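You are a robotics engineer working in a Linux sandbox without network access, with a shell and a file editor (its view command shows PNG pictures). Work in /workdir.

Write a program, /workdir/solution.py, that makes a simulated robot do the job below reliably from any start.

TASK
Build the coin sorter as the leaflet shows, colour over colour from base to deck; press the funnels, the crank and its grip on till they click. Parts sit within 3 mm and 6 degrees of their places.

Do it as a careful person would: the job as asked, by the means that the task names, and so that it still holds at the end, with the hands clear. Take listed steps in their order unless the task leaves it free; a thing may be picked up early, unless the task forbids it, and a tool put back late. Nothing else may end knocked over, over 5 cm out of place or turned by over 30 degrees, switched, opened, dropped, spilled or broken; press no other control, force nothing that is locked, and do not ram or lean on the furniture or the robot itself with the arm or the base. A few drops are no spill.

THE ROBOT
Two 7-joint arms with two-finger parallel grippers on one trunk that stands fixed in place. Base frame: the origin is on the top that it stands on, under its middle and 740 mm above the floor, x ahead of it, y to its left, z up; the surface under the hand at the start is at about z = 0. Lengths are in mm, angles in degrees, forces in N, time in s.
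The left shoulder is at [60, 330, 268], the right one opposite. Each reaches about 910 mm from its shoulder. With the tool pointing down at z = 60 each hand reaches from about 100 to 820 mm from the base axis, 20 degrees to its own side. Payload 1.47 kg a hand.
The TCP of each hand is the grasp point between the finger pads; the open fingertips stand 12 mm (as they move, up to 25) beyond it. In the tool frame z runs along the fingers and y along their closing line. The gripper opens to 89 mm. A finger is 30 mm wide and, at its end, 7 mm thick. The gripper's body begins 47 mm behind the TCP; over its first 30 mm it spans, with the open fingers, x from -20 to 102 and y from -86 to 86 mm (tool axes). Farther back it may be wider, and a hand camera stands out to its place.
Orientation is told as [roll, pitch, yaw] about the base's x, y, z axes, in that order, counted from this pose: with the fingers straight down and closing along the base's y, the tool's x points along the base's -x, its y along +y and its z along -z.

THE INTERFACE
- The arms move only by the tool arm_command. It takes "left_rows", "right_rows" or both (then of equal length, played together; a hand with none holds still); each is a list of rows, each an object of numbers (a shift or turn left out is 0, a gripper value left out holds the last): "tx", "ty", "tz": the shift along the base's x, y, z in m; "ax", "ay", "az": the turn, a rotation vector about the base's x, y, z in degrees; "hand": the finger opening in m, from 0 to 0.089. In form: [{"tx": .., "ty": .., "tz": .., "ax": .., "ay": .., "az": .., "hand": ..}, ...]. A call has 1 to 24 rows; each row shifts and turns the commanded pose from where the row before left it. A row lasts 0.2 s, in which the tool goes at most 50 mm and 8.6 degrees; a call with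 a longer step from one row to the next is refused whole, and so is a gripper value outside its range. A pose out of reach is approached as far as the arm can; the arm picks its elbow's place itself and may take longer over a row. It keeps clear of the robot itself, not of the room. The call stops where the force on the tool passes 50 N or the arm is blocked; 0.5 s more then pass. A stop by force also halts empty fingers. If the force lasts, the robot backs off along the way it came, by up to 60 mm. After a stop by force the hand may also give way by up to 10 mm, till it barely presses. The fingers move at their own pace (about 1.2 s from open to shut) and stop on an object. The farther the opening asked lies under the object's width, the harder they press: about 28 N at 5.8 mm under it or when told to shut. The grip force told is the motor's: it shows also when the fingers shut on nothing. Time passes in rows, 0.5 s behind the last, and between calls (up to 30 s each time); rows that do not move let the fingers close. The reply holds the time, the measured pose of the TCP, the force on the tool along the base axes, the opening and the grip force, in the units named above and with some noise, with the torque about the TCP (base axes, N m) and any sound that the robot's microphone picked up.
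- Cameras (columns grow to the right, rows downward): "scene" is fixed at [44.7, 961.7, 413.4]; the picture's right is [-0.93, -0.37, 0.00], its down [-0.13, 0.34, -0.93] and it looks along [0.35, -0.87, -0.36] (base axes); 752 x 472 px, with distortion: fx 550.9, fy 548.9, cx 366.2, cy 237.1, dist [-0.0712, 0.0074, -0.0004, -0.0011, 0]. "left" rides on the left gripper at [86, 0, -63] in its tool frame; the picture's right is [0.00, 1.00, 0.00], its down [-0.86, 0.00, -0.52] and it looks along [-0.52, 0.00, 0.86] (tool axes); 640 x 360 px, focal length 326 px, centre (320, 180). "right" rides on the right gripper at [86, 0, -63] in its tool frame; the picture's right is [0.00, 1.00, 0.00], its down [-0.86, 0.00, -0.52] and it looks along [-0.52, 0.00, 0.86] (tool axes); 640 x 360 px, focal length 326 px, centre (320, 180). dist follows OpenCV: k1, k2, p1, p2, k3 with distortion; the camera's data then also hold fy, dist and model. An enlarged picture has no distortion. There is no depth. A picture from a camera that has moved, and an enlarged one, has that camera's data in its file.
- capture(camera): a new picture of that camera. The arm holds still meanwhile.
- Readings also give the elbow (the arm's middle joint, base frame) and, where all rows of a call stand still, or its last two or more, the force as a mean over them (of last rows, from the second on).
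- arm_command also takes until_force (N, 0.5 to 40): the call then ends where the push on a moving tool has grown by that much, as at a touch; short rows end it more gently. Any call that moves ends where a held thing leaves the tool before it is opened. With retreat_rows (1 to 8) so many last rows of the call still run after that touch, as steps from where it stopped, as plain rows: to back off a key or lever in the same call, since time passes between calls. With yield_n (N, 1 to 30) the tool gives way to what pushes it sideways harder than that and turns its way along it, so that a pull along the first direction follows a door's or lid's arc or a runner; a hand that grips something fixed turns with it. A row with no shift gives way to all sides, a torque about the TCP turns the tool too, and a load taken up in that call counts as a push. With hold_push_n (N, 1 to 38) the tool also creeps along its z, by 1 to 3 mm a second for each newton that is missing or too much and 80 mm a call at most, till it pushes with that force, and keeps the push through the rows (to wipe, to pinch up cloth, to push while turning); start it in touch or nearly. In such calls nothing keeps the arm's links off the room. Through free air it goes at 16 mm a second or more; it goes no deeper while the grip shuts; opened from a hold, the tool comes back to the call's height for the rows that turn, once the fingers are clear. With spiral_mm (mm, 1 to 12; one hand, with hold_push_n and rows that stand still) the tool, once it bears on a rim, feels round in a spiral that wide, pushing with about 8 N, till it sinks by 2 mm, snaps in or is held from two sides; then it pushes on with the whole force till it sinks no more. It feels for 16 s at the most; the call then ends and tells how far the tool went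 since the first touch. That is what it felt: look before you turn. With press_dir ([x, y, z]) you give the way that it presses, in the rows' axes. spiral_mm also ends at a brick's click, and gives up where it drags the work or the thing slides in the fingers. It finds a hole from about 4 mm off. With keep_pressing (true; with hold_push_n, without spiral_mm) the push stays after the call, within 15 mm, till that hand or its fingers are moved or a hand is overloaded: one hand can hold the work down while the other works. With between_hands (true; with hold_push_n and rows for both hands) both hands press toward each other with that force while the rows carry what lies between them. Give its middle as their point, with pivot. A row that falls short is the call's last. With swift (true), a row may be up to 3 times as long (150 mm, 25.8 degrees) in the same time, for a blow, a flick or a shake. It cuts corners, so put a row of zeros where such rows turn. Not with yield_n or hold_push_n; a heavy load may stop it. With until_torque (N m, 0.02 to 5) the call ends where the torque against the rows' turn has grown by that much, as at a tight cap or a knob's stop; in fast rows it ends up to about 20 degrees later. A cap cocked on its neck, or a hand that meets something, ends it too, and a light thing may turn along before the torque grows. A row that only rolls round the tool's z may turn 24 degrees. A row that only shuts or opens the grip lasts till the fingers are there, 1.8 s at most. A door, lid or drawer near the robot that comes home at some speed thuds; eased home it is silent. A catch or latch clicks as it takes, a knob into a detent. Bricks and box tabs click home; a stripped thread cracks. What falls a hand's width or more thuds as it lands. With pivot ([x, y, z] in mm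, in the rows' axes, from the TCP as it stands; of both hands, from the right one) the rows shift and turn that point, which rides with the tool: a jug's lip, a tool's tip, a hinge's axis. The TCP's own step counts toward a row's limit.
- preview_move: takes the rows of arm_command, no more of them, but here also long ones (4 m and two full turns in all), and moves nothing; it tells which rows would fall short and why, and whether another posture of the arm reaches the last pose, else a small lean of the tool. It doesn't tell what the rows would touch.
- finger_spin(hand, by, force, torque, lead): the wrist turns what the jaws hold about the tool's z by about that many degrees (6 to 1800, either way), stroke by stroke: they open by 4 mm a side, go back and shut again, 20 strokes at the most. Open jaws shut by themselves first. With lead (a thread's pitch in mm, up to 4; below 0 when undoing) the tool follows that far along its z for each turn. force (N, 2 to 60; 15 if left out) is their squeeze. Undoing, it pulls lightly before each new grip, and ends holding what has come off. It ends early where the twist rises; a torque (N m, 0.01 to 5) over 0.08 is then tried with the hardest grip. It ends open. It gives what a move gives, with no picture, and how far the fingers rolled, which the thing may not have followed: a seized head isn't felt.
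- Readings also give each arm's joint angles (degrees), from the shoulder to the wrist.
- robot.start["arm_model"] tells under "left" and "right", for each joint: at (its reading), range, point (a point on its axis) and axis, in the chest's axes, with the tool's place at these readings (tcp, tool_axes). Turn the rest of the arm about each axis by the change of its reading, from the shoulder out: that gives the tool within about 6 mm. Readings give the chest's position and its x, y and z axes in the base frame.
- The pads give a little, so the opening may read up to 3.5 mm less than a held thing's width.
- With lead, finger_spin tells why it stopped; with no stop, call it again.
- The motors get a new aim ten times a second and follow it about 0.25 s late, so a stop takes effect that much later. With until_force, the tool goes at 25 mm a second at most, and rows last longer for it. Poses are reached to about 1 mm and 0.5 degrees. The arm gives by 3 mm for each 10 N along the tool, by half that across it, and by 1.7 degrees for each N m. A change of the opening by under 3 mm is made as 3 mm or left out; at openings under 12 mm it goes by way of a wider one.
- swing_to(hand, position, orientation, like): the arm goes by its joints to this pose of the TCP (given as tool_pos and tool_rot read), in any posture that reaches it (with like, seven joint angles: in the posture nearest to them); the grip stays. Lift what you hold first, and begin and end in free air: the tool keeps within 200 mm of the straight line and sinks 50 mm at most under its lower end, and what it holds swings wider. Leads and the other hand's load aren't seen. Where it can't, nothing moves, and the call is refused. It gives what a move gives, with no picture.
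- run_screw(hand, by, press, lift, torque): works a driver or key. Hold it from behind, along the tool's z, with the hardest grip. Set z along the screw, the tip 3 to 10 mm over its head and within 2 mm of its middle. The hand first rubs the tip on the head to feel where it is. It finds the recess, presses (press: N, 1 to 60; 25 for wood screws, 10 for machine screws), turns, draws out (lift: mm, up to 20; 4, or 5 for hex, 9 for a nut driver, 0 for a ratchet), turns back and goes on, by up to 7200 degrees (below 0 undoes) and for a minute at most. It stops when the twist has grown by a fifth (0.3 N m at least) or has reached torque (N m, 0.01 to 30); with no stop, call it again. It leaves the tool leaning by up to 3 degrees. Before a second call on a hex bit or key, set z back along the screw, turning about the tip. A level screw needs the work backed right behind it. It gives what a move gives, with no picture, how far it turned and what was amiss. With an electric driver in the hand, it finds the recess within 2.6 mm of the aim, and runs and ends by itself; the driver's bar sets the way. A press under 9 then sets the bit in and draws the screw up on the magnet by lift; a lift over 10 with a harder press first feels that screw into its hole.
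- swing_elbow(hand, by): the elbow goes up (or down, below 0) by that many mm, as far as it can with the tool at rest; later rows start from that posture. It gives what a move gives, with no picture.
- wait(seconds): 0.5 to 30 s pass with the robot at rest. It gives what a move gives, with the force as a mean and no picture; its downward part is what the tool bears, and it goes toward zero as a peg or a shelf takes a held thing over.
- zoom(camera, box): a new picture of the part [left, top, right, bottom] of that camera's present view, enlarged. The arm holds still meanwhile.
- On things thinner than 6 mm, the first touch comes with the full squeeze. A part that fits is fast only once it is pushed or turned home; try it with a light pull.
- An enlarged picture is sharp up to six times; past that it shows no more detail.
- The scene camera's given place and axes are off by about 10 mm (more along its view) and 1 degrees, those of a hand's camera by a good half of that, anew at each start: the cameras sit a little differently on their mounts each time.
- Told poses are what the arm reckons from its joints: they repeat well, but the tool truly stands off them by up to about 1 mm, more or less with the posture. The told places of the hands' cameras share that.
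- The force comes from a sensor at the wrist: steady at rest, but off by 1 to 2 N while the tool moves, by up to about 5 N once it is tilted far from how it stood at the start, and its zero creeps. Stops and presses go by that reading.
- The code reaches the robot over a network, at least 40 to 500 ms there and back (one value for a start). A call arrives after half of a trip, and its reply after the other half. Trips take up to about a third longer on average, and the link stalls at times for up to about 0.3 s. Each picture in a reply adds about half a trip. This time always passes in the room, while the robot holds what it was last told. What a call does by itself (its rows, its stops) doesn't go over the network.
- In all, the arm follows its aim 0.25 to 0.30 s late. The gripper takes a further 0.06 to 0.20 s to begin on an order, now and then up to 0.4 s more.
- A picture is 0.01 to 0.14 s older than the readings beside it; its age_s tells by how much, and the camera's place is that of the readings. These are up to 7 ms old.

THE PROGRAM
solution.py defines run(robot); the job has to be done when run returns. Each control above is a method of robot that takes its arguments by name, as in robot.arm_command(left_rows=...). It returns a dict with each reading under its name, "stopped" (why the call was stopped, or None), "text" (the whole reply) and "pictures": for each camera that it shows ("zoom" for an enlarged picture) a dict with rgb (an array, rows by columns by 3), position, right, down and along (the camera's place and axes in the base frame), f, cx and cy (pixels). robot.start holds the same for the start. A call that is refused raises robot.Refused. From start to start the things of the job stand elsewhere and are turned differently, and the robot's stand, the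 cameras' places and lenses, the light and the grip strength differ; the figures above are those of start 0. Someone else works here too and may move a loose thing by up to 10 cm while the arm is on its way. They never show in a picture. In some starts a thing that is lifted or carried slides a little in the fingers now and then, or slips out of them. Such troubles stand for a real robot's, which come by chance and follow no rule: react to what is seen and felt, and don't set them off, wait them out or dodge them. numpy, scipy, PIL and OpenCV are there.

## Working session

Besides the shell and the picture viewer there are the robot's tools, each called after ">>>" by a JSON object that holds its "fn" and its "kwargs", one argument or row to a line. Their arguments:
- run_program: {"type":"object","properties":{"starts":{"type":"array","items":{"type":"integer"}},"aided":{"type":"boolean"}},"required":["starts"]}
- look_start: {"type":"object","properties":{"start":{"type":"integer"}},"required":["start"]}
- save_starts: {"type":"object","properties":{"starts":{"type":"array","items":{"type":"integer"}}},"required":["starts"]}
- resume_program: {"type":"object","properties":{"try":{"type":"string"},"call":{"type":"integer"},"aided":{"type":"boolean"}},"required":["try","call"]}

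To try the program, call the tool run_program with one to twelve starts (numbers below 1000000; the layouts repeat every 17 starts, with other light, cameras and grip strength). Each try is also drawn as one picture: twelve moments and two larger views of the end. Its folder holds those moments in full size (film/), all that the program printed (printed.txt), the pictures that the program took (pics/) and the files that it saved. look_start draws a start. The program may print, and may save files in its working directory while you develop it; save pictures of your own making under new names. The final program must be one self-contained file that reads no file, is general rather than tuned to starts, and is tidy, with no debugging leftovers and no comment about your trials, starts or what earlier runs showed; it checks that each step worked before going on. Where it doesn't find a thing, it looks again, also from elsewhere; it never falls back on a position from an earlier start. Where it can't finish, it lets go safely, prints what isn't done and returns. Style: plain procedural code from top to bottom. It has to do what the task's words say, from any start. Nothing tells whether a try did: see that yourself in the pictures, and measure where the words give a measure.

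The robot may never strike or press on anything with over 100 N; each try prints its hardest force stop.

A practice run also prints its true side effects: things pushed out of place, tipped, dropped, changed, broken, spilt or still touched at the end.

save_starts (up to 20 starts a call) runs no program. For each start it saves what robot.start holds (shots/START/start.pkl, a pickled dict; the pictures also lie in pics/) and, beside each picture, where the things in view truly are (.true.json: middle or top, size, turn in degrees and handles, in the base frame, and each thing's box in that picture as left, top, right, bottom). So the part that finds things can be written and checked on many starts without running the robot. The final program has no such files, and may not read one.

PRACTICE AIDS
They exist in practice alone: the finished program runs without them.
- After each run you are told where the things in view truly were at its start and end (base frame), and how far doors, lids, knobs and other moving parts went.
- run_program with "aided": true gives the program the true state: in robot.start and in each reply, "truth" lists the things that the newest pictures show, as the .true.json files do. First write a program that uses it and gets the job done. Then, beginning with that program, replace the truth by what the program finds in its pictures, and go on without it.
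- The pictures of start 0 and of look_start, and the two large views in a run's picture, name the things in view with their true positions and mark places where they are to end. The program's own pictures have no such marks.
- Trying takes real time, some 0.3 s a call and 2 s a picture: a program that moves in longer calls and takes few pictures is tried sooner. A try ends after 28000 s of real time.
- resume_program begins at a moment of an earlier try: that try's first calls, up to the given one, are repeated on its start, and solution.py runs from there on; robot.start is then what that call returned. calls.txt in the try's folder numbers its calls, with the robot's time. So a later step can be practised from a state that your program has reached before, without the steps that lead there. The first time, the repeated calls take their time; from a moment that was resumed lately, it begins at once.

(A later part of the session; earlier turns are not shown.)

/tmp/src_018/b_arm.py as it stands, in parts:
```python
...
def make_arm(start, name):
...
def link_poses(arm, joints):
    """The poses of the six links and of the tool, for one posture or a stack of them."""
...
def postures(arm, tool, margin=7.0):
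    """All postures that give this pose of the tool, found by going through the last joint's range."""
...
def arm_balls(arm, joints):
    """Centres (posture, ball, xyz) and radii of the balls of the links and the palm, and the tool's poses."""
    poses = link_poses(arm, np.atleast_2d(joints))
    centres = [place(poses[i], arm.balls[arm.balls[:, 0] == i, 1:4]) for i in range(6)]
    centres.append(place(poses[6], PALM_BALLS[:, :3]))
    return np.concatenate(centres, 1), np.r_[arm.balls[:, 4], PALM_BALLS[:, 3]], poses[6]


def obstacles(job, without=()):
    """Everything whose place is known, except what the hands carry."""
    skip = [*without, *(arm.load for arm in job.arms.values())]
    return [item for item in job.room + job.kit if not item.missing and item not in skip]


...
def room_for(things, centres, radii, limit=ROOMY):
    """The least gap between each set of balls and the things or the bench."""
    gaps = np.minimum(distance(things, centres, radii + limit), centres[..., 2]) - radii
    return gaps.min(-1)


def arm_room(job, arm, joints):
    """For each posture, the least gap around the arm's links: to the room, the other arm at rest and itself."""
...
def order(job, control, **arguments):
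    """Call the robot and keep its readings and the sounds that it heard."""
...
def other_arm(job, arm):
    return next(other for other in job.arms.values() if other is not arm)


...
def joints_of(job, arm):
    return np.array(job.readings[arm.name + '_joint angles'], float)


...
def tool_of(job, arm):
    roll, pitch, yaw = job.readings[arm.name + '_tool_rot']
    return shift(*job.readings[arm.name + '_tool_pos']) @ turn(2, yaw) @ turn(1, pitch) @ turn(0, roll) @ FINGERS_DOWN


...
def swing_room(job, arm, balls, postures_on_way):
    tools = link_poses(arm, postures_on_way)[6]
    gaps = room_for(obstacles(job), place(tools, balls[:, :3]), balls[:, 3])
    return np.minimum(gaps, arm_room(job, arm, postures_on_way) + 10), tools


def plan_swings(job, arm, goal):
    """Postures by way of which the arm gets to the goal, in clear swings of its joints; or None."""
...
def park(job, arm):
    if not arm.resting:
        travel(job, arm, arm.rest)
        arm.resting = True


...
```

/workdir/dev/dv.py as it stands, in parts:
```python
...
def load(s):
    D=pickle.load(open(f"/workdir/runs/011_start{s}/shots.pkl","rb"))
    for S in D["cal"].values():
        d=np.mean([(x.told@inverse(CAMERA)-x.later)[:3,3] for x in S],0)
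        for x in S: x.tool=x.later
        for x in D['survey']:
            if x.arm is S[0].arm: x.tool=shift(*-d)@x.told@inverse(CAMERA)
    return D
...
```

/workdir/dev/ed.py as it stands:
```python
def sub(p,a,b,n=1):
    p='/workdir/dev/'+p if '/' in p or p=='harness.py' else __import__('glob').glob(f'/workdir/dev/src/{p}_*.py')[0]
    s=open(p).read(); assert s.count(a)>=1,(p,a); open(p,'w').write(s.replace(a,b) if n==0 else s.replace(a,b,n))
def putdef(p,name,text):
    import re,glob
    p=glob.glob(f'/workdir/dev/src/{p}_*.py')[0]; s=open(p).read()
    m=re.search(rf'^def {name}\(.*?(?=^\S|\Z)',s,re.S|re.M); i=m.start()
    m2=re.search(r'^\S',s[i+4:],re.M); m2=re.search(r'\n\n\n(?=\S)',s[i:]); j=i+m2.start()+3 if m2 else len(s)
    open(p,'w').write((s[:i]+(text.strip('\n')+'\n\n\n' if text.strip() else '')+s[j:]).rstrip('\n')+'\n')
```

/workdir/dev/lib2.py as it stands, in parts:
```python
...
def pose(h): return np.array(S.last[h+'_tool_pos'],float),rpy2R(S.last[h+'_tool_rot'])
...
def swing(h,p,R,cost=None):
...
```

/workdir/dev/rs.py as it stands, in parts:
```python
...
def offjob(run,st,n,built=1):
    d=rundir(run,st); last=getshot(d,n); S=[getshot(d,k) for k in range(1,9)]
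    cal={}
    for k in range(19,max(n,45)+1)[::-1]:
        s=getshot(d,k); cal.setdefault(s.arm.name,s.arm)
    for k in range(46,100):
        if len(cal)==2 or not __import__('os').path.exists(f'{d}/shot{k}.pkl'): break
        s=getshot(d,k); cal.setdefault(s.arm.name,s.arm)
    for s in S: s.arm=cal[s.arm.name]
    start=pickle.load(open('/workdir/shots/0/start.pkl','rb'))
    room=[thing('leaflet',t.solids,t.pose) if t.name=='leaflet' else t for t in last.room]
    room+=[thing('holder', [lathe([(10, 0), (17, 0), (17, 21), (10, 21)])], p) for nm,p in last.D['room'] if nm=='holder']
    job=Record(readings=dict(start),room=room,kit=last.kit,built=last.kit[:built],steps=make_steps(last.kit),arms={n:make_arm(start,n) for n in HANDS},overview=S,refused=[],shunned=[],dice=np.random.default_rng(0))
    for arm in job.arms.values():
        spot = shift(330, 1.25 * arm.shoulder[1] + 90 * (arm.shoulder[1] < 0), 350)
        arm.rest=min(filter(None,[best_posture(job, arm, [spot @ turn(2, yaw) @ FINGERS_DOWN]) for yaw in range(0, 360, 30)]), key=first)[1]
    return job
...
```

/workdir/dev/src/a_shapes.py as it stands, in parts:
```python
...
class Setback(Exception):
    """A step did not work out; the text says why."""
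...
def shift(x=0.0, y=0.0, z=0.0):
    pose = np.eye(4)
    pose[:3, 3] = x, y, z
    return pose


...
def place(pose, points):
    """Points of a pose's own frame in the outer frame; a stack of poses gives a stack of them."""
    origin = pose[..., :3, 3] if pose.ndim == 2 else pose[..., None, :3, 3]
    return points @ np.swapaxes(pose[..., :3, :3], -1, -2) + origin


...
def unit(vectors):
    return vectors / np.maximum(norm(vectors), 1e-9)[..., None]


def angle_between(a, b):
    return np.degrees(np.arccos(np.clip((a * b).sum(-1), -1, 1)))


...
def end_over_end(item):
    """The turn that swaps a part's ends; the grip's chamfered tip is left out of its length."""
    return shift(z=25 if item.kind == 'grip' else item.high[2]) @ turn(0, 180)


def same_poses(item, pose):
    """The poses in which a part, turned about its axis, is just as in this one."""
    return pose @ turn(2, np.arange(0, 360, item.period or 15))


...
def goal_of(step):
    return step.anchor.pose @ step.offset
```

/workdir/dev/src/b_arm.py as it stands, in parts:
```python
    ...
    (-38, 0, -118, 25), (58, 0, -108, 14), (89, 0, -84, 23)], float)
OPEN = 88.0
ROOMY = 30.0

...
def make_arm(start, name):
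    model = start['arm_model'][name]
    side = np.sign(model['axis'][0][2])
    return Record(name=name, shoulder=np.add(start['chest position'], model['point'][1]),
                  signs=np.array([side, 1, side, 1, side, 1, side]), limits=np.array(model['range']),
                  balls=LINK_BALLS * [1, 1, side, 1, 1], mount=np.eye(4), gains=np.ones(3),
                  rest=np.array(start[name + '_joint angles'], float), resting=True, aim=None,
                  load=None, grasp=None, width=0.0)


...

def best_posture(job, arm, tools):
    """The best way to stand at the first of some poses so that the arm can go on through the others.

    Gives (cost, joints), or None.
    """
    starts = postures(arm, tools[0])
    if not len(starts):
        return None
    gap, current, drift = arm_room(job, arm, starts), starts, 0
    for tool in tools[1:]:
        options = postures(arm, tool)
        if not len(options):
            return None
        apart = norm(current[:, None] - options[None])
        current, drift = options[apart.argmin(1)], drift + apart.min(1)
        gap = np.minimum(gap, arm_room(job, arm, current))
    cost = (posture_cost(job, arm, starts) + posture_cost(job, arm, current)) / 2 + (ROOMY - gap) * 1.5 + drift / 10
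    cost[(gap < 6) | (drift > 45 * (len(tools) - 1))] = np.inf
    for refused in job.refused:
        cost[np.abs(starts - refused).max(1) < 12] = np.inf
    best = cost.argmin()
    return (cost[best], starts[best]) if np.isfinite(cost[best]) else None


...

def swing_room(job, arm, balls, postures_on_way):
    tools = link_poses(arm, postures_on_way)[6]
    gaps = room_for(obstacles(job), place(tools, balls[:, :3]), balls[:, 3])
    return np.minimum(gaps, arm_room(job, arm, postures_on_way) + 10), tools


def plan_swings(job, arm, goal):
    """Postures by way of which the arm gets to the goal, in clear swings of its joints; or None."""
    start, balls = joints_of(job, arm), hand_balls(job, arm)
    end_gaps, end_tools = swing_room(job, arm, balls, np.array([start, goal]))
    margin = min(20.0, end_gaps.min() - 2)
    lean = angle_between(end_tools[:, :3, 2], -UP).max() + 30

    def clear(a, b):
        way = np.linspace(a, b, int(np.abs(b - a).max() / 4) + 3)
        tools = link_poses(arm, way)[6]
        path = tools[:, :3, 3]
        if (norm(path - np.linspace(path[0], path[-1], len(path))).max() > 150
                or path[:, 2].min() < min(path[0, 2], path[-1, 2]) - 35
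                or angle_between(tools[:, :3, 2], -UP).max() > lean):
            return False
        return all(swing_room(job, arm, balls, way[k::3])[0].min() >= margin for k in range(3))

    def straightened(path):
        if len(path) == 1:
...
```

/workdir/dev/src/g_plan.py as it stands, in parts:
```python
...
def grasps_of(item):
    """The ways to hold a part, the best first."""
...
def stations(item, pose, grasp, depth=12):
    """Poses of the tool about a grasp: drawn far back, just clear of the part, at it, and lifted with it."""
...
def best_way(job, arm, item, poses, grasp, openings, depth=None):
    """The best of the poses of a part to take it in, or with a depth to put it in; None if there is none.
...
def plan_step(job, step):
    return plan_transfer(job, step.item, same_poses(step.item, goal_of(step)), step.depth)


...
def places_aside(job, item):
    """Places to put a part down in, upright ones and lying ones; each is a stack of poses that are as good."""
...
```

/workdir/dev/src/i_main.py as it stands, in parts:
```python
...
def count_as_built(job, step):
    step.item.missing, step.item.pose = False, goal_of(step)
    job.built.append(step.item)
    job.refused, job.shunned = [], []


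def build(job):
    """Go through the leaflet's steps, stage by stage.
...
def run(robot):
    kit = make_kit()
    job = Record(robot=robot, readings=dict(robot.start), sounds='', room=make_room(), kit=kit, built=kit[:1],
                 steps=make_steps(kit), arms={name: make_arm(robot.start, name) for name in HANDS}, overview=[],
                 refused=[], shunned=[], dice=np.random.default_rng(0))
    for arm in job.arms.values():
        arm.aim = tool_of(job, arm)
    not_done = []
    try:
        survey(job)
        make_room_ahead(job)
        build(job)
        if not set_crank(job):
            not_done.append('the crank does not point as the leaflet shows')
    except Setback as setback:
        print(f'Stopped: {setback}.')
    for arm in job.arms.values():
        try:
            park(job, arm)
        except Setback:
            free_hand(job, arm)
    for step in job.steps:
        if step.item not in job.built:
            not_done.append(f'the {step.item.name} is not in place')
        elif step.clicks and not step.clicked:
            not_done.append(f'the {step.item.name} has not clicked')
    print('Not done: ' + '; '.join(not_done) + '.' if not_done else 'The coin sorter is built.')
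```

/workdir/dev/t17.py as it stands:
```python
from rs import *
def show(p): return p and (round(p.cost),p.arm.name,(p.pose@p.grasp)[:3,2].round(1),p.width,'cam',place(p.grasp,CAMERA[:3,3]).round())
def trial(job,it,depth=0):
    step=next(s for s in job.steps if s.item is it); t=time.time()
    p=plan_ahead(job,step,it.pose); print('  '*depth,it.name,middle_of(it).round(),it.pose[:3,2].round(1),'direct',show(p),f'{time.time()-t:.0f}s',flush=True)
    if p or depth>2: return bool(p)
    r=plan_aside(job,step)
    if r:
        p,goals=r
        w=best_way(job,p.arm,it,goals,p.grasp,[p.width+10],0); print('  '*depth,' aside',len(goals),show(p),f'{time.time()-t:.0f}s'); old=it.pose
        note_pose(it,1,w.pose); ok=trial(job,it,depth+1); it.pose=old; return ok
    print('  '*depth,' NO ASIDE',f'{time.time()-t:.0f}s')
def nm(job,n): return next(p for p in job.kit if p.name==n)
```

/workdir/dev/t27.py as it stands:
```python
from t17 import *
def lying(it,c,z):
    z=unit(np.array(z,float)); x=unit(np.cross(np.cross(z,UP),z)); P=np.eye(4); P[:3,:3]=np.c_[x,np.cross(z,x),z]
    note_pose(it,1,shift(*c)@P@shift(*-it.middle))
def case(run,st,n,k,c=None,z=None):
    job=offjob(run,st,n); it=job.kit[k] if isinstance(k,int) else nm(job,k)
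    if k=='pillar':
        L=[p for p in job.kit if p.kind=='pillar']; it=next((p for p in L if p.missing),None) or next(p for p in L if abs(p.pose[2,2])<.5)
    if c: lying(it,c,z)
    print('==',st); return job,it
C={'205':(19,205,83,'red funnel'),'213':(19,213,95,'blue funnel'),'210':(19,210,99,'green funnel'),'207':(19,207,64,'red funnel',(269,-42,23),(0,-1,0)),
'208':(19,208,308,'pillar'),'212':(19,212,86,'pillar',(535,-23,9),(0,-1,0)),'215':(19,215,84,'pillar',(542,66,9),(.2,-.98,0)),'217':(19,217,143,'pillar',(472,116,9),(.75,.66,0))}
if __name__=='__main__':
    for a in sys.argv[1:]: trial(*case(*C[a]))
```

View /tmp/v.png

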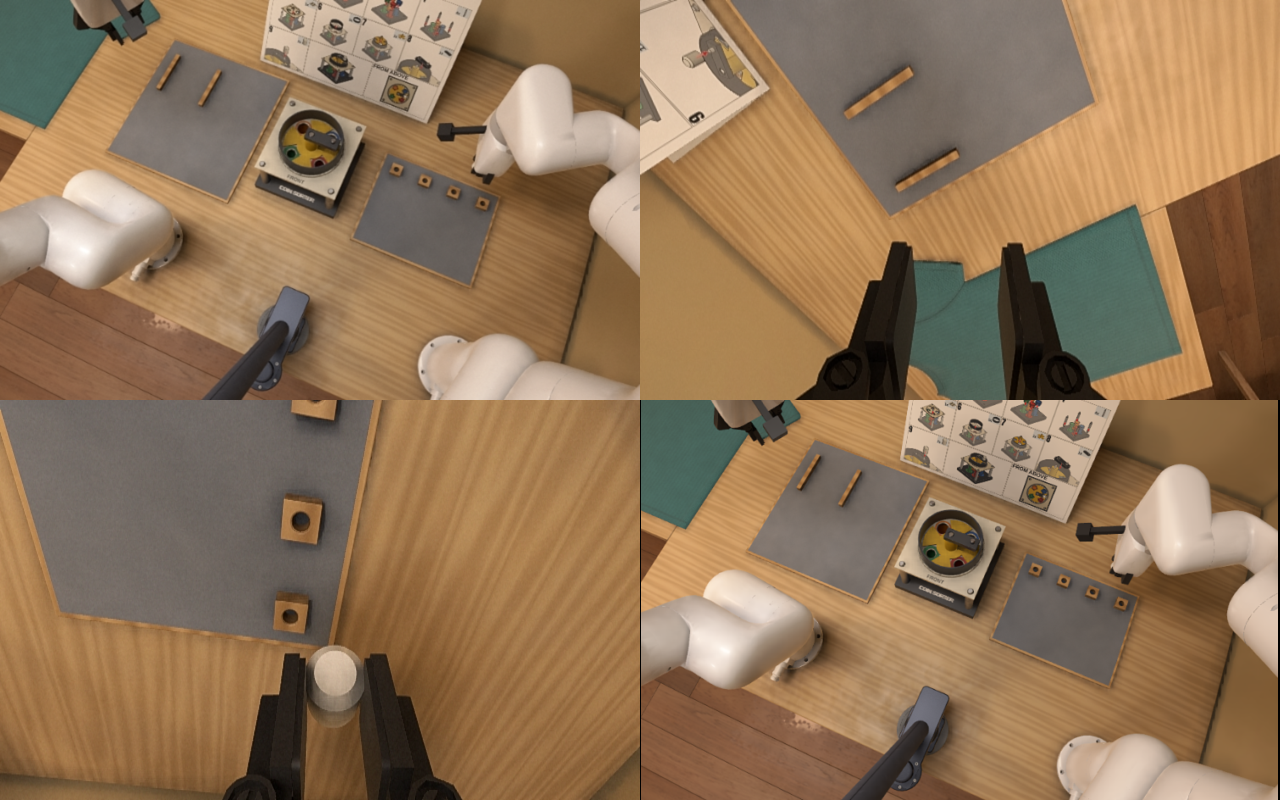

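```bash
cd /workdir; cat > solution.py <<'E'
def run(robot):
    print([l for l in robot.start['text'].split('\n') if l.startswith('right_') and ('joint' in l or 'tool' in l)])
E
sed -n '544,550p' runs/019_start207/calls.txt;  sed -n '820,827p' runs/019_start204/calls.txt
```

```text
544 1024.1 s swing_to
545 1026.9 s swing_to
546 1028.4 s swing_to
547 1029.9 s arm_command
548 1031.0 s wait
549 1031.1 s capture
550 1033.0 s swing_to
820 1494.0 s zoom
821 1495.2 s arm_command
822 1497.1 s arm_command
823 1498.7 s arm_command
824 1500.0 s wait
825 1501.7 s arm_command
826 1504.5 s arm_command
827 1507.8 s swing_to
```

>>> {"fn": "resume_program", "kwargs": {
  "try": "019_start204",
  "call": 826
}}

```text
start 204: the program ran to its end; ended at 1502 s after 0 calls; force stops 0; side effects: cs grip is still touched; picture: runs/021_start204/film.png
truly, at the start (base frame, mm): sorter base middle [345.0, 90.0, 11.0], turned -90.0 degrees; dime sorting tube middle [360.0, -58.0, 40.0], turned 50.0 degrees; cent sorting tube middle [464.0, -150.0, 32.0], turned 115.0 degrees; nickel sorting tube middle [335.0, -284.0, 40.0], turned -90.0 degrees; quarter sorting tube middle [364.0, -124.0, 40.0], turned 73.0 degrees; sorter pillar middle [407.0, -86.0, 64.0], turned -90.0 degrees; sorter pillar middle [407.0, -152.0, 64.0], turned -90.0 degrees; sorter pillar middle [407.0, -218.0, 64.0], turned -90.0 degrees; sorter pillar middle [407.0, -284.0, 64.0], turned -90.0 degrees; sorting deck middle [430.0, 435.0, 37.0], turned -90.0 degrees; hopper ring middle [268.0, 293.0, 26.0], turned -90.0 degrees; star wheel middle [222.0, 480.0, 36.0], turned -18.0 degrees; dime funnel middle [257.0, -138.0, 21.0], turned -147.0 degrees; cent funnel middle [273.0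, -282.0, 21.0], turned -18.0 degrees; nickel funnel middle [251.0, -64.0, 21.0], turned -166.0 degrees; quarter funnel middle [166.0, -239.0, 13.0], turned -166.0 degrees
truly, at the end (base frame, mm): sorter base middle [345.0, 90.0, 11.0], turned -90.0 degrees; dime sorting tube middle [315.0, 120.0, 41.0], turned 70.0 degrees; cent sorting tube middle [315.0, 60.0, 41.0], turned 147.0 degrees; quarter sorting tube middle [375.0, 120.0, 41.0], turned 24.0 degrees; sorter pillar middle [418.0, 17.0, 64.0], turned -76.0 degrees; sorter pillar middle [418.0, 163.0, 64.0], turned -59.0 degrees; sorter pillar middle [272.0, 163.0, 64.0], turned -24.0 degrees; sorter pillar middle [272.0, 17.0, 64.0], turned -41.0 degrees; sorting deck middle [346.0, 89.0, 124.0], turned -90.0 degrees; hopper ring middle [346.0, 90.0, 131.0], turned -22.0 degrees; star wheel middle [346.0, 89.0, 141.0], turned 179.0 degrees; dime funnel middle [315.0, 120.0, 78.0], turned -170.0 degrees; cent funnel middle [315.0, 60.0, 78.0], turned 0.0 degrees; quarter funnel middle [375.0, 120.0, 78.0], turned 88.0 degrees; sorter crank middle [346.0, 67.0, 168.0], turned -91.0 degrees; crank grip middle [480.0, -381.0, 146.0], turned 1.0 degrees
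['right_tool_pos: [479.7, -366.1, 168.1]', 'right_tool_rot: [-0.1, -29.5, -89.9]', 'right_joint angles: [66.3, -2.5, -57.2, 131.3, -36.4, 60.9, -59.7]']
```

>>> {"fn": "resume_program", "kwargs": {
  "try": "019_start207",
  "call": 547
}}

```text
start 207: the program ran to its end; ended at 1019 s after 0 calls; force stops 0; side effects: none; picture: runs/022_start207/film.png
truly, at the start (base frame, mm): sorter base middle [222.0, 86.0, 11.0], turned -11.0 degrees; dime sorting tube middle [301.0, -253.0, 40.0], turned 25.0 degrees; cent sorting tube middle [297.0, -74.0, 40.0], turned -179.0 degrees; nickel sorting tube middle [413.0, -263.0, 32.0], turned -170.0 degrees; quarter sorting tube middle [285.0, -152.0, 40.0], turned -90.0 degrees; sorter pillar middle [357.0, -86.0, 64.0], turned -90.0 degrees; sorter pillar middle [357.0, -152.0, 64.0], turned -90.0 degrees; sorter pillar middle [357.0, -218.0, 64.0], turned -90.0 degrees; sorter pillar middle [357.0, -284.0, 64.0], turned -90.0 degrees; sorting deck middle [380.0, 435.0, 37.0], turned -90.0 degrees; hopper ring middle [218.0, 293.0, 26.0], turned -90.0 degrees; star wheel middle [210.0, 460.0, 36.0], turned -90.0 degrees; dime funnel middle [213.0, -152.0, 21.0], turned -90.0 degrees; cent funnel middle [236.0, -276.0, 21.0], turned -78.0 degrees; nickel funnel middle [184.0, -86.0, 21.0], turned 18.0 degrees; quarter funnel middle [15.0, -196.0, 13.0], turned 107.0 degrees
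truly, at the end (base frame, mm): sorter base middle [222.0, 87.0, 11.0], turned -11.0 degrees; dime sorting tube middle [187.0, 62.0, 41.0], turned -72.0 degrees; cent sorting tube middle [246.0, 52.0, 41.0], turned -166.0 degrees; nickel sorting tube middle [257.0, 110.0, 41.0], turned -96.0 degrees; quarter sorting tube middle [198.0, 122.0, 41.0], turned -33.0 degrees; sorter pillar middle [357.0, -86.0, 64.0], turned -90.0 degrees; sorter pillar middle [357.0, -152.0, 64.0], turned -90.0 degrees; sorter pillar middle [357.0, -218.0, 64.0], turned -90.0 degrees; sorter pillar middle [357.0, -284.0, 64.0], turned -90.0 degrees; sorting deck middle [380.0, 435.0, 37.0], turned -90.0 degrees; hopper ring middle [218.0, 293.0, 26.0], turned -90.0 degrees; star wheel middle [210.0, 460.0, 36.0], turned -90.0 degrees; dime funnel middle [213.0, -152.0, 21.0], turned -90.0 degrees; cent funnel middle [252.0, -1.0, 41.0], turned 34.0 degrees; nickel funnel middle [257.0, 110.0, 78.0], turned 49.0 degrees; quarter funnel middle [14.0, -196.0, 13.0], turned 107.0 degrees
['right_tool_pos: [453.0, -299.9, 331.0]', 'right_tool_rot: [-0.1, 16.1, 119.9]', 'right_joint angles: [5.0, -21.5, 6.6, 123.7, -13.4, 72.8, 74.8]']
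```

```bash
cd /workdir/dev; cat > t30.py <<'E'
from t17 import *
job=offjob(19,204,131,built=17); it=nm(job,'grip'); step=job.steps[-1]; arm=job.arms['right']
for q in ([66.3,-2.5,-57.2,131.3,-36.4,60.9,-59.7],[73.6,-20.4,-55.7,140.7,-22.7,53.7,-64.7]):
    q=np.array(q); c,r,t=arm_balls(arm,q); print(arm_room(job,arm,q[None]),(c[0,:,1]-r).round(),link_poses(arm,q)[2][:3,3].round(),t[0,:3,3].round())
q=np.array([66.3,-2.5,-57.2,131.3,-36.4,60.9,-59.7]); p=plan_step(job,step)
job.readings['right_joint angles']=q; job.readings['right_grip_width']=21; arm.load=it; arm.grasp=inverse(p.grasp); arm.width=21; it.pose=link_poses(arm,q)[6]@arm.grasp
for k in range(3):
    w=best_way(job,arm,it,same_poses(it,goal_of(step)),p.grasp,[31],step.depth); sw=plan_swings(job,arm,w.joints); job.refused.append(w.joints)
    print('goal',w.joints.round(),'swings',[s.round() for s in sw])
E
OMP_NUM_THREADS=1 python t30.py
```

```text
[28.49] [-380. -384. -364. -347. -349. -369. -385. -387. -386. -379. -418. -457. -434. -389. -354. -345. -344. -359. -367. -363. -330. -301. -286. -306. -324. -357. -357. -357. -350. -350. -337. -336. -299.
 -299. -377. -366. -277. -271.] [ 107. -334.  562.] [ 480. -367.  168.]
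[-45.26] [-380. -384. -369. -357. -376. -407. -433. -449. -459. -459. -495. -530. -503. -448. -401. -378. -366. -371. -369. -355. -318. -286. -269. -269. -268. -257. -253. -249. -265. -259. -267. -262. -247.
 -233. -290. -289. -184. -163.] [  81. -414.  553.] [ 427. -230.  157.]
goal [  74.    4.  -50.  127.   66.   78. -129.] swings [array([  95.,   -4.,  -68.,  125.,   59.,   75., -120.]), array([  74.,    4.,  -50.,  127.,   66.,   78., -129.])]
goal [  61.   17.  -40.  113.   61.   94. -135.] swings [array([  62.,   12.,  -41.,  110.,   59.,   97., -129.]), array([  61.,   17.,  -40.,  113.,   61.,   94., -135.])]
goal [  77.   24.  -60.  112.   67.  102. -138.] swings [array([  81.,   19.,  -64.,  109.,   65.,  104., -132.]), array([  77.,   24.,  -60.,  112.,   67.,  102., -138.])]
```

```bash
cd /workdir/dev; cat >> t30.py <<'E'
D=np.array([73.6,-20.4,-55.7,140.7,-22.7,53.7,-64.7])-q; R=[]
for k,g in enumerate(same_poses(it,goal_of(step))):
    for up in (0,50,100):
        t=shift(z=up)@stations(it,g,p.grasp,step.depth)[3]; o=postures(arm,t,0)
        if len(o): c=unit(o-q)@unit(D); R.append((c.max(),k,up,o[c.argmax()].round(),t[:3,3].round(),t[:3,2].round(1)))
for r in sorted(R,key=first)[-4:]: print(r)
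for s in ([95,-4,-68,125,59,75,-120],[62,12,-41,110,59,97,-129]): t=link_poses(arm,np.array(s,float))[6]; print(t[:3,3],t[:3,2],Rotation.from_matrix((t @ FINGERS_DOWN)[:3, :3]).as_euler('xyz', degrees=True))
E
OMP_NUM_THREADS=1 python t30.py | tail -6; grep -n -B3 -A25 "def travel" ../runs/019_start204/solution.py | tail -14
```

```text
(np.float64(0.918386154503275), 1, 50, array([111., -52., -71., 143.,  12.,  31., -78.]), array([353.,  25., 283.]), array([-0.2,  0.8, -0.5]))
(np.float64(0.9220818687293992), 1, 100, array([109., -51., -65., 138.,  12.,  36., -72.]), array([353.,  25., 333.]), array([-0.2,  0.8, -0.5]))
(np.float64(0.9329319394855071), 0, 50, array([103., -48., -60., 153.,  20.,  13., -72.]), array([347.,  24., 283.]), array([-0. ,  0.9, -0.5]))
(np.float64(0.9389458698444336), 0, 100, array([ 97., -47., -52., 149.,  20.,  20., -66.]), array([347.,  24., 333.]), array([-0. ,  0.9, -0.5]))
[353.9   30.16 280.18] [-0.44  0.74 -0.5 ] [ -0.43  59.8  -59.55]
[360.29  27.99 283.34] [-0.62  0.6  -0.5 ] [ -0.28  60.02 -44.48]
655-
656-def choose_rest(job, arm):
--
2173-        DROP.swing = True
2174-    _take(job, item, plan)
2175-_travel = travel
2176:def travel(job, arm, goal):
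2177-    if arm.load is None or not DROP.swing: return _travel(job, arm, goal)
2178-    DROP.swing = False; park(job, other_arm(job, arm)); swings = plan_swings(job, arm, goal)
2179-    if not swings: return _travel(job, arm, goal)
2180-    a, b = joints_of(job, arm), swings[0]; f = RNG.uniform(0.03, 0.7); q = a + f * (b - a)
2181-    g = min(1, f + 20 / np.abs(b - a).max())
2182-    _travel(job, arm, q); end = link_poses(arm, a + g * (b - a))[6]
2183-    fall(job, arm, end, max(norm((end - arm.aim)[:3, 3]) / 3.2, 5).clip(0, 45) if norm((end - arm.aim)[:3, 3]) > 16 else 5)
```

```bash
cd /workdir; mkdir -p /tmp/probe; cat > dev/probe1.py <<'E'
import pickle
def run(robot):
    start=pickle.load(open('/workdir/shots/0/start.pkl','rb')) if 'arm_model' not in robot.start else robot.start
    arm=make_arm(start,'right'); q=np.array(robot.start['right_joint angles']); goal=np.array([95,-4,-68,125,59,75,-120.]); t=robot.start['time_s']
    for joints in np.linspace(q,goal,LEGS+1)[1:]:
        tool = link_poses(arm, joints)[6]
        angles = Rotation.from_matrix((tool @ FINGERS_DOWN)[:3, :3]).as_euler('xyz', degrees=True)
        try:
            r=robot.swing_to(hand='right', position=tool[:3, 3].tolist(), orientation=angles.tolist(), like=joints.tolist())
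            print(joints.round(),r['right_joint angles'],round(r['time_s']-t,1),r['stopped']); t=r['time_s']
        except robot.Refused as e: print(joints.round(),e)
E
cat dev/src/a_*.py dev/src/b_*.py dev/probe1.py > solution.py; echo "LEGS=5" >> solution.py
```

```text
(no output)
```

>>> {"fn": "resume_program", "kwargs": {
  "try": "019_start204",
  "call": 826
}}

```text
start 204: the program ran to its end; ended at 1509 s after 5 calls; force stops 0; side effects: cs grip is still touched; picture: runs/023_start204/film.png
truly, at the start (base frame, mm): sorter base middle [345.0, 90.0, 11.0], turned -90.0 degrees; dime sorting tube middle [360.0, -58.0, 40.0], turned 50.0 degrees; cent sorting tube middle [464.0, -150.0, 32.0], turned 115.0 degrees; nickel sorting tube middle [335.0, -284.0, 40.0], turned -90.0 degrees; quarter sorting tube middle [364.0, -124.0, 40.0], turned 73.0 degrees; sorter pillar middle [407.0, -86.0, 64.0], turned -90.0 degrees; sorter pillar middle [407.0, -152.0, 64.0], turned -90.0 degrees; sorter pillar middle [407.0, -218.0, 64.0], turned -90.0 degrees; sorter pillar middle [407.0, -284.0, 64.0], turned -90.0 degrees; sorting deck middle [430.0, 435.0, 37.0], turned -90.0 degrees; hopper ring middle [268.0, 293.0, 26.0], turned -90.0 degrees; star wheel middle [222.0, 480.0, 36.0], turned -18.0 degrees; dime funnel middle [257.0, -138.0, 21.0], turned -147.0 degrees; cent funnel middle [273.0, -282.0, 21.0], turned -18.0 degrees; nickel funnel middle [251.0, -64.0, 21.0], turned -166.0 degrees; quarter funnel middle [166.0, -239.0, 13.0], turned -166.0 degrees
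truly, at the end (base frame, mm): sorter base middle [345.0, 90.0, 11.0], turned -90.0 degrees; cent sorting tube middle [315.0, 60.0, 41.0], turned 147.0 degrees; nickel sorting tube middle [375.0, 60.0, 41.0], turned -28.0 degrees; quarter sorting tube middle [375.0, 120.0, 41.0], turned 24.0 degrees; sorter pillar middle [418.0, 17.0, 64.0], turned -76.0 degrees; sorter pillar middle [418.0, 163.0, 64.0], turned -59.0 degrees; sorter pillar middle [272.0, 163.0, 64.0], turned -24.0 degrees; sorter pillar middle [272.0, 17.0, 64.0], turned -41.0 degrees; sorting deck middle [346.0, 89.0, 124.0], turned -90.0 degrees; hopper ring middle [346.0, 90.0, 131.0], turned -22.0 degrees; star wheel middle [346.0, 89.0, 141.0], turned 179.0 degrees; dime funnel middle [315.0, 120.0, 78.0], turned -170.0 degrees; cent funnel middle [315.0, 60.0, 78.0], turned 0.0 degrees; quarter funnel middle [375.0, 120.0, 78.0], turned 88.0 degrees; sorter crank middle [346.0, 67.0, 168.0], turned -91.0 degrees; crank grip middle [342.0, 50.0, 265.0], turned -56.0 degrees
[ 72.  -3. -59. 130. -17.  64. -72.] [67.6, -2.7, -55.0, 130.1, -16.9, 63.7, -72.0] 1.3 None
[ 78.  -3. -62. 129.   2.  67. -84.] [69.0, -2.5, -52.9, 128.8, 2.5, 66.5, -84.4] 1.5 None
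[ 84.  -3. -64. 128.  21.  69. -96.] [70.3, -2.2, -50.6, 127.3, 21.8, 70.0, -96.5] 1.3 None
[  89.   -4.  -66.  126.   40.   72. -108.] [85.8, -3.2, -62.7, 126.1, 40.6, 72.7, -108.3] 1.5 None
[  95.   -4.  -68.  125.   59.   75. -120.] [87.5, -3.4, -60.7, 125.1, 59.5, 75.3, -120.2] 1.3 None
```

```bash
cd /workdir; echo "LEGS=1" >> solution.py
```

```text
(no output)
```

>>> {"fn": "resume_program", "kwargs": {
  "try": "019_start204",
  "call": 826
}}

```text
start 204: the program ran to its end; ended at 1504 s after 1 calls; force stops 0; side effects: cs grip is still touched; picture: runs/024_start204/film.png
truly, at the start (base frame, mm): sorter base middle [345.0, 90.0, 11.0], turned -90.0 degrees; dime sorting tube middle [360.0, -58.0, 40.0], turned 50.0 degrees; cent sorting tube middle [464.0, -150.0, 32.0], turned 115.0 degrees; nickel sorting tube middle [335.0, -284.0, 40.0], turned -90.0 degrees; quarter sorting tube middle [364.0, -124.0, 40.0], turned 73.0 degrees; sorter pillar middle [407.0, -86.0, 64.0], turned -90.0 degrees; sorter pillar middle [407.0, -152.0, 64.0], turned -90.0 degrees; sorter pillar middle [407.0, -218.0, 64.0], turned -90.0 degrees; sorter pillar middle [407.0, -284.0, 64.0], turned -90.0 degrees; sorting deck middle [430.0, 435.0, 37.0], turned -90.0 degrees; hopper ring middle [268.0, 293.0, 26.0], turned -90.0 degrees; star wheel middle [222.0, 480.0, 36.0], turned -18.0 degrees; dime funnel middle [257.0, -138.0, 21.0], turned -147.0 degrees; cent funnel middle [273.0, -282.0, 21.0], turned -18.0 degrees; nickel funnel middle [251.0, -64.0, 21.0], turned -166.0 degrees; quarter funnel middle [166.0, -239.0, 13.0], turned -166.0 degrees
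truly, at the end (base frame, mm): sorter base middle [345.0, 90.0, 11.0], turned -90.0 degrees; sorter pillar middle [418.0, 17.0, 64.0], turned -76.0 degrees; sorter pillar middle [418.0, 163.0, 64.0], turned -59.0 degrees; sorter pillar middle [272.0, 163.0, 64.0], turned -24.0 degrees; sorter pillar middle [272.0, 17.0, 64.0], turned -41.0 degrees; sorting deck middle [346.0, 89.0, 124.0], turned -90.0 degrees; hopper ring middle [346.0, 90.0, 131.0], turned -22.0 degrees; star wheel middle [346.0, 89.0, 141.0], turned 179.0 degrees; dime funnel middle [315.0, 120.0, 78.0], turned -170.0 degrees; cent funnel middle [315.0, 60.0, 78.0], turned 0.0 degrees; quarter funnel middle [375.0, 120.0, 78.0], turned 88.0 degrees; sorter crank middle [346.0, 67.0, 168.0], turned -91.0 degrees; crank grip middle [421.0, -214.0, 130.0], turned -74.0 degrees; tube parts board middle [335.0, -185.0, 10.0], turned -90.0 degrees; hopper parts board middle [360.0, 375.0, 10.0], turned -90.0 degrees; coin sorter leaflet middle [644.0, 98.0, 133.0], turned -90.0 degrees
[  95.   -4.  -68.  125.   59.   75. -120.] [76.2, -22.2, -57.6, 141.4, -20.6, 52.7, -66.7] 1.7 stopped (right hand): the arm was blocked (forearm on something outside); the commanded pose is now the measured one
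```

```bash
cd /workdir/dev; cp -r src /tmp/src_019
python - <<'E'
from ed import *
putdef('b','swing_room','''def swing_room(job, arm, balls, way):
    """For each posture on a way, the gaps round the hand and round the links."""
    centres = place(link_poses(arm, way)[6], balls[:, :3])
    return np.c_[room_for(obstacles(job), centres, balls[:, 3]), arm_room(job, arm, way) + 10]
''')
sub('b','''    end_gaps, end_tools = swing_room(job, arm, balls, np.array([start, goal]))
    margin = min(20.0, end_gaps.min() - 2)
''','''    ends = np.array([start, goal])
    margins, end_tools = np.minimum(swing_room(job, arm, balls, ends).min(0) - 2, 20), link_poses(arm, ends)[6]
''')
sub('b','''                or angle_between(tools[:, :3, 2], -UP).max() > lean):
            return False
        return all(swing_room(job, arm, balls, way[k::3])[0].min() >= margin for k in range(3))
''','''                or angle_between(tools[:, :3, 2], -UP).max() > lean
                or was_refused(arm, way[np.abs(way - start).max(1) > 8]).any()):
            return False
        return all((swing_room(job, arm, balls, way[k::3]) >= margins).all() for k in range(3))
''')
sub('b','''    cost[(gap < 6) | (drift > 45 * (len(tools) - 1))] = np.inf
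    for refused in job.refused:
        cost[np.abs(starts - refused).max(1) < 12] = np.inf
''','''    cost[(gap < 6) | (drift > 45 * (len(tools) - 1)) | was_refused(arm, starts)] = np.inf
''')
sub('b','''def best_posture(job, arm, tools):''','''def was_refused(arm, joints):
    """Which of the postures are close to one that the arm could not get to."""
    return (np.abs(joints[:, None] - np.reshape(arm.refused, (-1, 7))).max(2) < 10).any(1)


def best_posture(job, arm, tools):''')
sub('b',"load=None, grasp=None, width=0.0)","load=None, grasp=None, width=0.0, refused=[])")
putdef('b','travel','''def swing(job, arm, goal):
    """Swing the joints evenly to a posture; tell whether the robot did it.

    It is done in short legs, since on a long one the robot may choose another way and knows nothing of the room.
    """
    start = joints_of(job, arm)
    legs = int((np.abs(goal - start) / LONGEST_LEG).max()) + 1
    for joints in np.linspace(start, goal, legs + 1)[1:]:
        tool = link_poses(arm, joints)[6]
        angles = Rotation.from_matrix((tool @ FINGERS_DOWN)[:3, :3]).as_euler('xyz', degrees=True)
        arm.refused.append(joints)
        try:
            reply = order(job, 'swing_to', hand=arm.name, position=tool[:3, 3].tolist(), orientation=angles.tolist(),
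                          like=joints.tolist())
        except Setback:
            return False
        arm.aim = tool_of(job, arm) if reply['stopped'] else tool
        if reply['stopped']:
            raise Setback(f'the {arm.name} arm was stopped on its way')
        arm.refused.pop()
    return True


def travel(job, arm, goal):
    """Bring the arm to a posture through free air; the other arm goes to its rest first."""
    park(job, other_arm(job, arm))
    arm.resting = False
    arm.refused = [joints for joints in arm.refused if np.abs(joints - goal).max() >= 10]
    for _ in range(4):
        swings = None if was_refused(arm, goal[None])[0] else plan_swings(job, arm, goal)
        if swings is None:
            break
        if all(swing(job, arm, joints) for joints in swings):
            return
    arm.refused.append(goal)
    raise Setback(f'the {arm.name} arm has no clear way')
''')
sub('b',"OPEN = 88.0\n","# How far each joint may turn in one swing that is asked of the robot.\nLONGEST_LEG = np.array([25, 20, 25, 20, 30, 25, 60])\nOPEN = 88.0\n")
sub('i','''    job.refused, job.shunned = [], []
''','''    job.shunned = []
    for arm in job.arms.values():
        arm.refused = []
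''')
sub('i',"refused=[], shunned=[]","shunned=[]")
E
grep -n "refused" src/*.py | cut -c1-140; cat > t31.py <<'E'
from t27 import *
job,it=case(*C[sys.argv[1]]); kinds=places_aside(job,it); print([len(k) for k in kinds],[p[0][:3,3].round() for p in kinds[0]][:6])
poses=same_poses(it,it.pose)
if it.two_ended: poses=np.concatenate([poses,poses@end_over_end(it)])
for g in grasps_of(it):
    for arm in job.arms.values():
        w=best_way(job,arm,it,poses,g.pose,(g.width+14,g.width+6))
        if w: print(round(g.cost),g.width,g.pose[:3,2].round(1),g.pose[:3,3].round(),arm.name,'pick',round(w.cost),[(o and round(o.cost)) for o in (best_way(job,arm,it,np.concatenate(k),g.pose,[g.width+10],0) for k in kinds)])
E
OMP_NUM_THREADS=1 python t31.py 213
```

```text
src/b_arm.py:65:                  load=None, grasp=None, width=0.0, refused=[])
src/b_arm.py:170:def was_refused(arm, joints):
src/b_arm.py:172:    return (np.abs(joints[:, None] - np.reshape(arm.refused, (-1, 7))).max(2) < 10).any(1)
src/b_arm.py:192:    cost[(gap < 6) | (drift > 45 * (len(tools) - 1)) | was_refused(arm, starts)] = np.inf
src/b_arm.py:204:        raise Setback(f'the robot refused {control}') from None
src/b_arm.py:297:                or was_refused(arm, way[np.abs(way - start).max(1) > 8]).any()):
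src/b_arm.py:344:        arm.refused.append(joints)
src/b_arm.py:353:        arm.refused.pop()
src/b_arm.py:361:    arm.refused = [joints for joints in arm.refused if np.abs(joints - goal).max() >= 10]
src/b_arm.py:363:        swings = None if was_refused(arm, goal[None])[0] else plan_swings(job, arm, goal)
src/b_arm.py:368:    arm.refused.append(goal)
src/i_main.py:142:        arm.refused = []
== 213
[6, 48] [array([ 460., -360.,    0.]), array([ 360., -360.,    0.]), array([ 300., -320.,    0.]), array([ 180., -160.,    0.]), array([ 140., -100.,    0.]), array([480.,  20.,   0.])]
186 44.0 [-0.7  0.   0.7] [15. -0. -4.] right pick 23 [None, None]
186 44.0 [-0.7  0.   0.7] [15. -0. -4.] left pick 22 [None, None]
```

```bash
cd /workdir/runs; sed -n '123,215p' 019_start214/log.txt | grep -v -E "bear|find|measure_anchor|arm_command" | cut -c1-150 | head -48
```

```text
 487.6 #265    INJECTED DROP green funnel <[315.4  66.  137.7] z[ -2  -2 100] a168.2>
 490.3 #267   carry left !! (test drop of the green funnel)
 490.3 #267  do_step green funnel !! (test drop of the green funnel)
 490.3 #267  > withdraw left
 491.4 #268  > fell_into_place green funnel
 500.7 #274   sits_right green funnel (shot57,shot58) = False q0.10 off [-0.2 -0.4 -0.6] (0.76,0.01) 
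 500.7 #274  fell_into_place green funnel = False  [2s]
 500.7 #274  > locate green funnel
 510.8 #280   check_loose_parts  = None ['green funnel'] 
 523.3 #287   inspect green funnel = True shot62 q0.64 <[348.4 -21.3  22.2] z[ 61 -72  33] a129.9> 
 523.3 #287  locate green funnel = True  [6s]
 523.3 #287  > do_step red funnel
 523.3 #287   plan_transfer red funnel = plan right c115 tool <[  84.1 -179.2   35.8] z[-18 -46 -87] a68.3> q[ 12. -33.  57. 144.  22.  87. -18.]  [10
 542.8 #292   follow red funnel shot63 = True q0.83 <[  81.7 -183.7    0.6] z[  0   0 100] a-111.7> 
 549.1 #295   follow red funnel shot64 = False q0.10 <[  81.7 -183.7    0.6] z[  0   0 100] a-111.7> 
 549.1 #295  do_step red funnel !! the red funnel does not lie as it did
 549.1 #295  > withdraw right
 553.4 #298  > fell_into_place red funnel
 553.4 #298  fell_into_place red funnel = False  
 553.4 #298  > locate red funnel
 577.3 #310   check_loose_parts  = None ['red funnel'] 
 593.7 #318   inspect red funnel = True shot68 q0.75 <[  45.1 -138.6    0. ] z[  0   0 100] a-2.7> [2s]
 593.7 #318  locate red funnel = True  [6s]
 593.7 #318  > do_step blue funnel
 593.7 #318   plan_transfer blue funnel = plan left c47 tool <[240.6 -30.9  42.6] z[   0    0 -100] a11.3> q[ 43.  -8.  20. 137.   4.  51.  72.]  [3s]
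 603.9 #322   follow blue funnel shot69 = True q0.83 <[239.3 -31.9   8.3] z[  0   0 100] a-168.7> 
 609.6 #325   follow blue funnel shot70 = True q0.73 <[239.4 -31.9   8.3] z[  0   0 100] a-168.7> 
 621.5 #332   carry left = <[258.8 169.6  64.4] z[  0   0 100] a-141.6> [ 33. -42.   6. 162.   4.  60.  74.] 
 624.9 #335   measure_load shot71 d [ 0.  -0.5 -0. ] [-0.1  0.1  0. ] share 0.58 fits 22 w 43.2
 645.0 #354   push_home <[259.4 169.5 101.2] z[   0    0 -100] a38.4> = -1.01 <[261.6 168.1 100.7] z[   0    0 -100] a38.4>snap 
 648.6 #357  > do_step orange funnel
 648.6 #357   plan_transfer orange funnel = plan left c55 tool <[ 240.8 -217.8   45.1] z[ -2 -26 -97] a-94.2> q[ 55.  11.  15. 120.   6.  36. -30.]  [
 657.2 #361   follow orange funnel shot72 = True q0.91 <[ 240.4 -221.5    8.9] z[  0   0 100] a85.8> 
 662.8 #364   follow orange funnel shot73 = True q0.78 <[ 240.2 -222.1    9.3] z[  0   0 100] a85.8> 
 676.7 #371   carry left = <[252.6 110.6  64.8] z[  0   0 100] a-111.6> [ 39. -25.  18. 149.  -6.  64. 126.] 
 680.0 #374   measure_load shot74 d [ 0.1 -0.5  0.1] [-0.   0.2 -0. ] share 0.71 fits 12 w 43.5
 699.9 #393   push_home <[251.1 107.1 102.2] z[  9  24 -97] a68.3> = -0.12 <[252.5 106.  102.6] z[  9  24 -97] a68.4>snap 
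 703.6 #396  > do_step green funnel
 703.6 #396   plan_transfer green funnel = plan right c266 tool <[358.6 -45.8  45.7] z[ 19  45 -87] a144.5> q[-72. -48.  73. 149. -98. -73. -12.]  
 719.7 #403   follow green funnel shot75 = True q0.72 <[347.3 -21.9  24.6] z[ 61 -72  33] a10.0> 
 725.4 #406   follow green funnel shot76 = True q0.69 <[347.7 -21.8  24.3] z[ 60 -72  33] a9.9> 
 734.9 #413    REFUSED swing_to it found no way there; nothing moved [-62. -19.  86. 145. -24.  -2.  18.]
 736.5 #415    REFUSED swing_to it found no way there; nothing moved [-65. -45.  83. 145.  -3.  -3.  22.]
 738.1 #417    REFUSED swing_to it found no way there; nothing moved [-53. -22.  74. 129. -67. -23.  18.]
 742.3 #420    REFUSED swing_to it found no way there; nothing moved [ -2.  10.  39. 120.   9.  45.  34.]
 743.5 #421   carry right = None [-47. -14.  56. 128. -77. -23.  18.] 
 743.5 #421  do_step green funnel !! the green funnel does not go in
 743.5 #421  > withdraw right
```

```bash
cd /workdir/runs; grep -n -E "red funnel|stopped in" 019_start217/log.txt | sed -n '/do_step red funnel/,$p' | cut -c1-175 | head -24; echo; grep -E "tube|REFUSED|carry" 019_start213/log.txt | sed -n '/DROP orange/,/DROP green/p' | grep -v -E "find|follow" | cut -c1-165 | head -30
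```

```text
167: 542.3 #304  > do_step red funnel
168: 542.3 #304   plan_transfer red funnel = plan right c156 tool <[  77.2 -227.1   35.3] z[-73 -46 -50] a-148.0> q[111.  43. -73. 128.  30. 107. 156.]  [7s]
169: 555.7 #309   follow red funnel shot58 = True q0.82 <[  63.6 -235.6    1.2] z[  0   0 100] a32.0> 
170: 562.7 #312   follow red funnel shot59 = True q0.86 <[  63.1 -235.8    1.5] z[  0   0 100] a32.0> 
172: 565.6 #314  do_step red funnel !! the fingers met something on their way to the red funnel
174: 569.9 #317  > fell_into_place red funnel
175: 569.9 #317  fell_into_place red funnel = False  
176: 569.9 #317  > locate red funnel
182: 593.0 #330  locate red funnel !! no camera can be brought to look there
190: 630.0 #350       | arm_command stopped in row 7 (left hand): touch 
207: 691.3 #390       | arm_command stopped in row 7 (left hand): touch 
215: 708.0 #405  > do_step red funnel
216: 708.0 #405   > locate red funnel
222: 728.4 #416   locate red funnel !! no camera can be brought to look there
223: 728.4 #416  do_step red funnel !! no camera can be brought to look there
225: 729.7 #417  > fell_into_place red funnel
226: 729.7 #417  fell_into_place red funnel = False  
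227: 729.7 #417  > locate red funnel
232: 757.8 #432   check_loose_parts  = None ['red funnel'] 
233: 757.8 #432   find red funnel 68-69 (0.73,<[  61.7 -236.    -1.3] z[  0   0 100] a-2.0>) [2s]
234: 757.8 #432   find red funnel 68-69 (0.00,None) [0s]
235: 757.8 #432   find red funnel 68-69 (0.00,None) [0s]
236: 783.5 #442   inspect red funnel = True shot71 q0.84 <[  61.5 -235.     0. ] z[  0   0 100] a10.4> [4s]
237: 783.5 #442  locate red funnel = True  [9s]

 337.0 #185   INJECTED DROP orange tube <[ 347.4 -119.4  115.5] z[  0   0 100] a-179.2>
 338.7 #186  do_step orange tube !! (test drop of the orange tube)
 339.9 #187  > fell_into_place orange tube
 339.9 #187  fell_into_place orange tube = False  
 339.9 #187  > locate orange tube
 348.7 #193   check_loose_parts  = None ['orange tube'] 
 361.0 #199   inspect orange tube = True shot46 q0.80 <[ 346.7 -138.    23.4] z[  -5 -100    0] a-92.9> [2s]
 361.0 #199  locate orange tube = True  [6s]
 361.0 #199  > do_step green tube
 361.0 #199   plan_transfer green tube = None  
 361.0 #199   > set_aside green tube
 361.0 #199    spare_places green tube = ([ 460. -360.    0.],[ 360. -360.    0.],[ 300. -320.    0.],[140. -40.   0.],[480.  20.   0.],[480. 100.   0.])  
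 361.0 #199    plan_transfer green tube = plan right c109 tool <[ 502.7 -199.    30.4] z[-26  -1 -97] a1.2> q[ -8.  22.  26. 101.  -6.  74.  18.]  
 361.0 #199    plan_transfer green tube = plan right c166 tool <[ 475.2 -344.8   31.6] z[-35 -35 -87] a45.0> q[  1.  24.  14.  96. -20.  87. -24.]  
 361.0 #199    plan_transfer green tube = plan right c172 tool <[ 460.  -338.6   31.6] z[  0 -50 -87] a90.0> q[-72. -36.  89. 130.   8.  59. -81.]  
 361.0 #199    plan_transfer green tube = plan right c260 tool <[ 444.8 -344.8   31.6] z[ 35 -35 -87] a135.0> q[ -80.  -71.   67.  142. -120.  -58.    0.]  
 361.0 #199    plan_transfer green tube = plan right c169 tool <[ 381.4 -360.    31.6] z[-50   0 -87] a-0.0> q[ -2.  15.  -1. 109.  -1.  86.  -3.]  
 361.0 #199    plan_transfer green tube = plan right c166 tool <[ 375.2 -344.8   31.6] z[-35 -35 -87] a45.0> q[ 16.   6.  -1. 121. -15.  80. -24.]  
 361.0 #199    plan_transfer green tube = plan right c230 tool <[ 360.  -338.6   31.6] z[  0 -50 -87] a90.0> q[-51. -65.  74. 145.  33.  71. -99.]  
 361.0 #199    plan_transfer green tube = plan right c172 tool <[ 321.4 -320.    31.6] z[-50   0 -87] a-0.0> q[-102.  -25.   96.  122.   19.   87.  -18.]  
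 361.0 #199    plan_transfer green tube = plan left c181 tool <[ 300.  -295.8   30.7] z[  0 -71 -71] a-90.0> q[  99.   17.  -37.  126.   98.   26. -111.]  [2s]
 361.0 #199    plan_transfer green tube = plan left c201 tool <[ 284.8 -304.8   31.6] z[ 35 -35 -87] a135.0> q[  87.   17.  -12.  117.  -31.   23. -123.]  
 361.0 #199    plan_transfer green tube = plan left c197 tool <[140.  -56.9  30.4] z[  0  26 -97] a-90.0> q[ 87.   8.  -6. 117.  -2.  70.  -9.]  
 361.0 #199    plan_transfer green tube = plan left c178 tool <[152.  -52.   30.4] z[-18  18 -97] a-45.0> q[ 86.   6. -15. 120.   9.  68.  21.]  
 361.0 #199    plan_transfer green tube = plan left c130 tool <[164.2 -40.   30.7] z[-71   0 -71] a180.0> q[  41.   23.    3.  108.   29.   86. -147.]  [2s]
 361.0 #199    plan_transfer green tube = plan left c156 tool <[157.1 -22.9  30.7] z[-50 -50 -71] a-135.0> q[ -55.  -60.   75.  147.   79.  115. -156.]  [2s]
 361.0 #199    plan_transfer green tube = plan left c210 tool <[480.    3.1  30.4] z[  0  26 -97] a-90.0> q[ 40.  28.   6.  89. -14.  74. -39.]  
 361.0 #199    plan_transfer green tube = plan right c164 tool <[495.2   4.8  31.6] z[-35  35 -87] a-45.0> q[ 5. 32. 18. 88. 18. 74. 60.]  
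 361.0 #199    plan_transfer green tube = plan left c186 tool <[492.   32.   30.4] z[-18 -18 -97] a45.0> q[ 24.  19.   2. 104.  15.  63.  63.]  
 361.0 #199    plan_transfer green tube = plan left c135 tool <[480.   44.2  30.7] z[  0 -71 -71] a-90.0> q[ -20.    6.   27.  134.   58.   52. -126.]  
```

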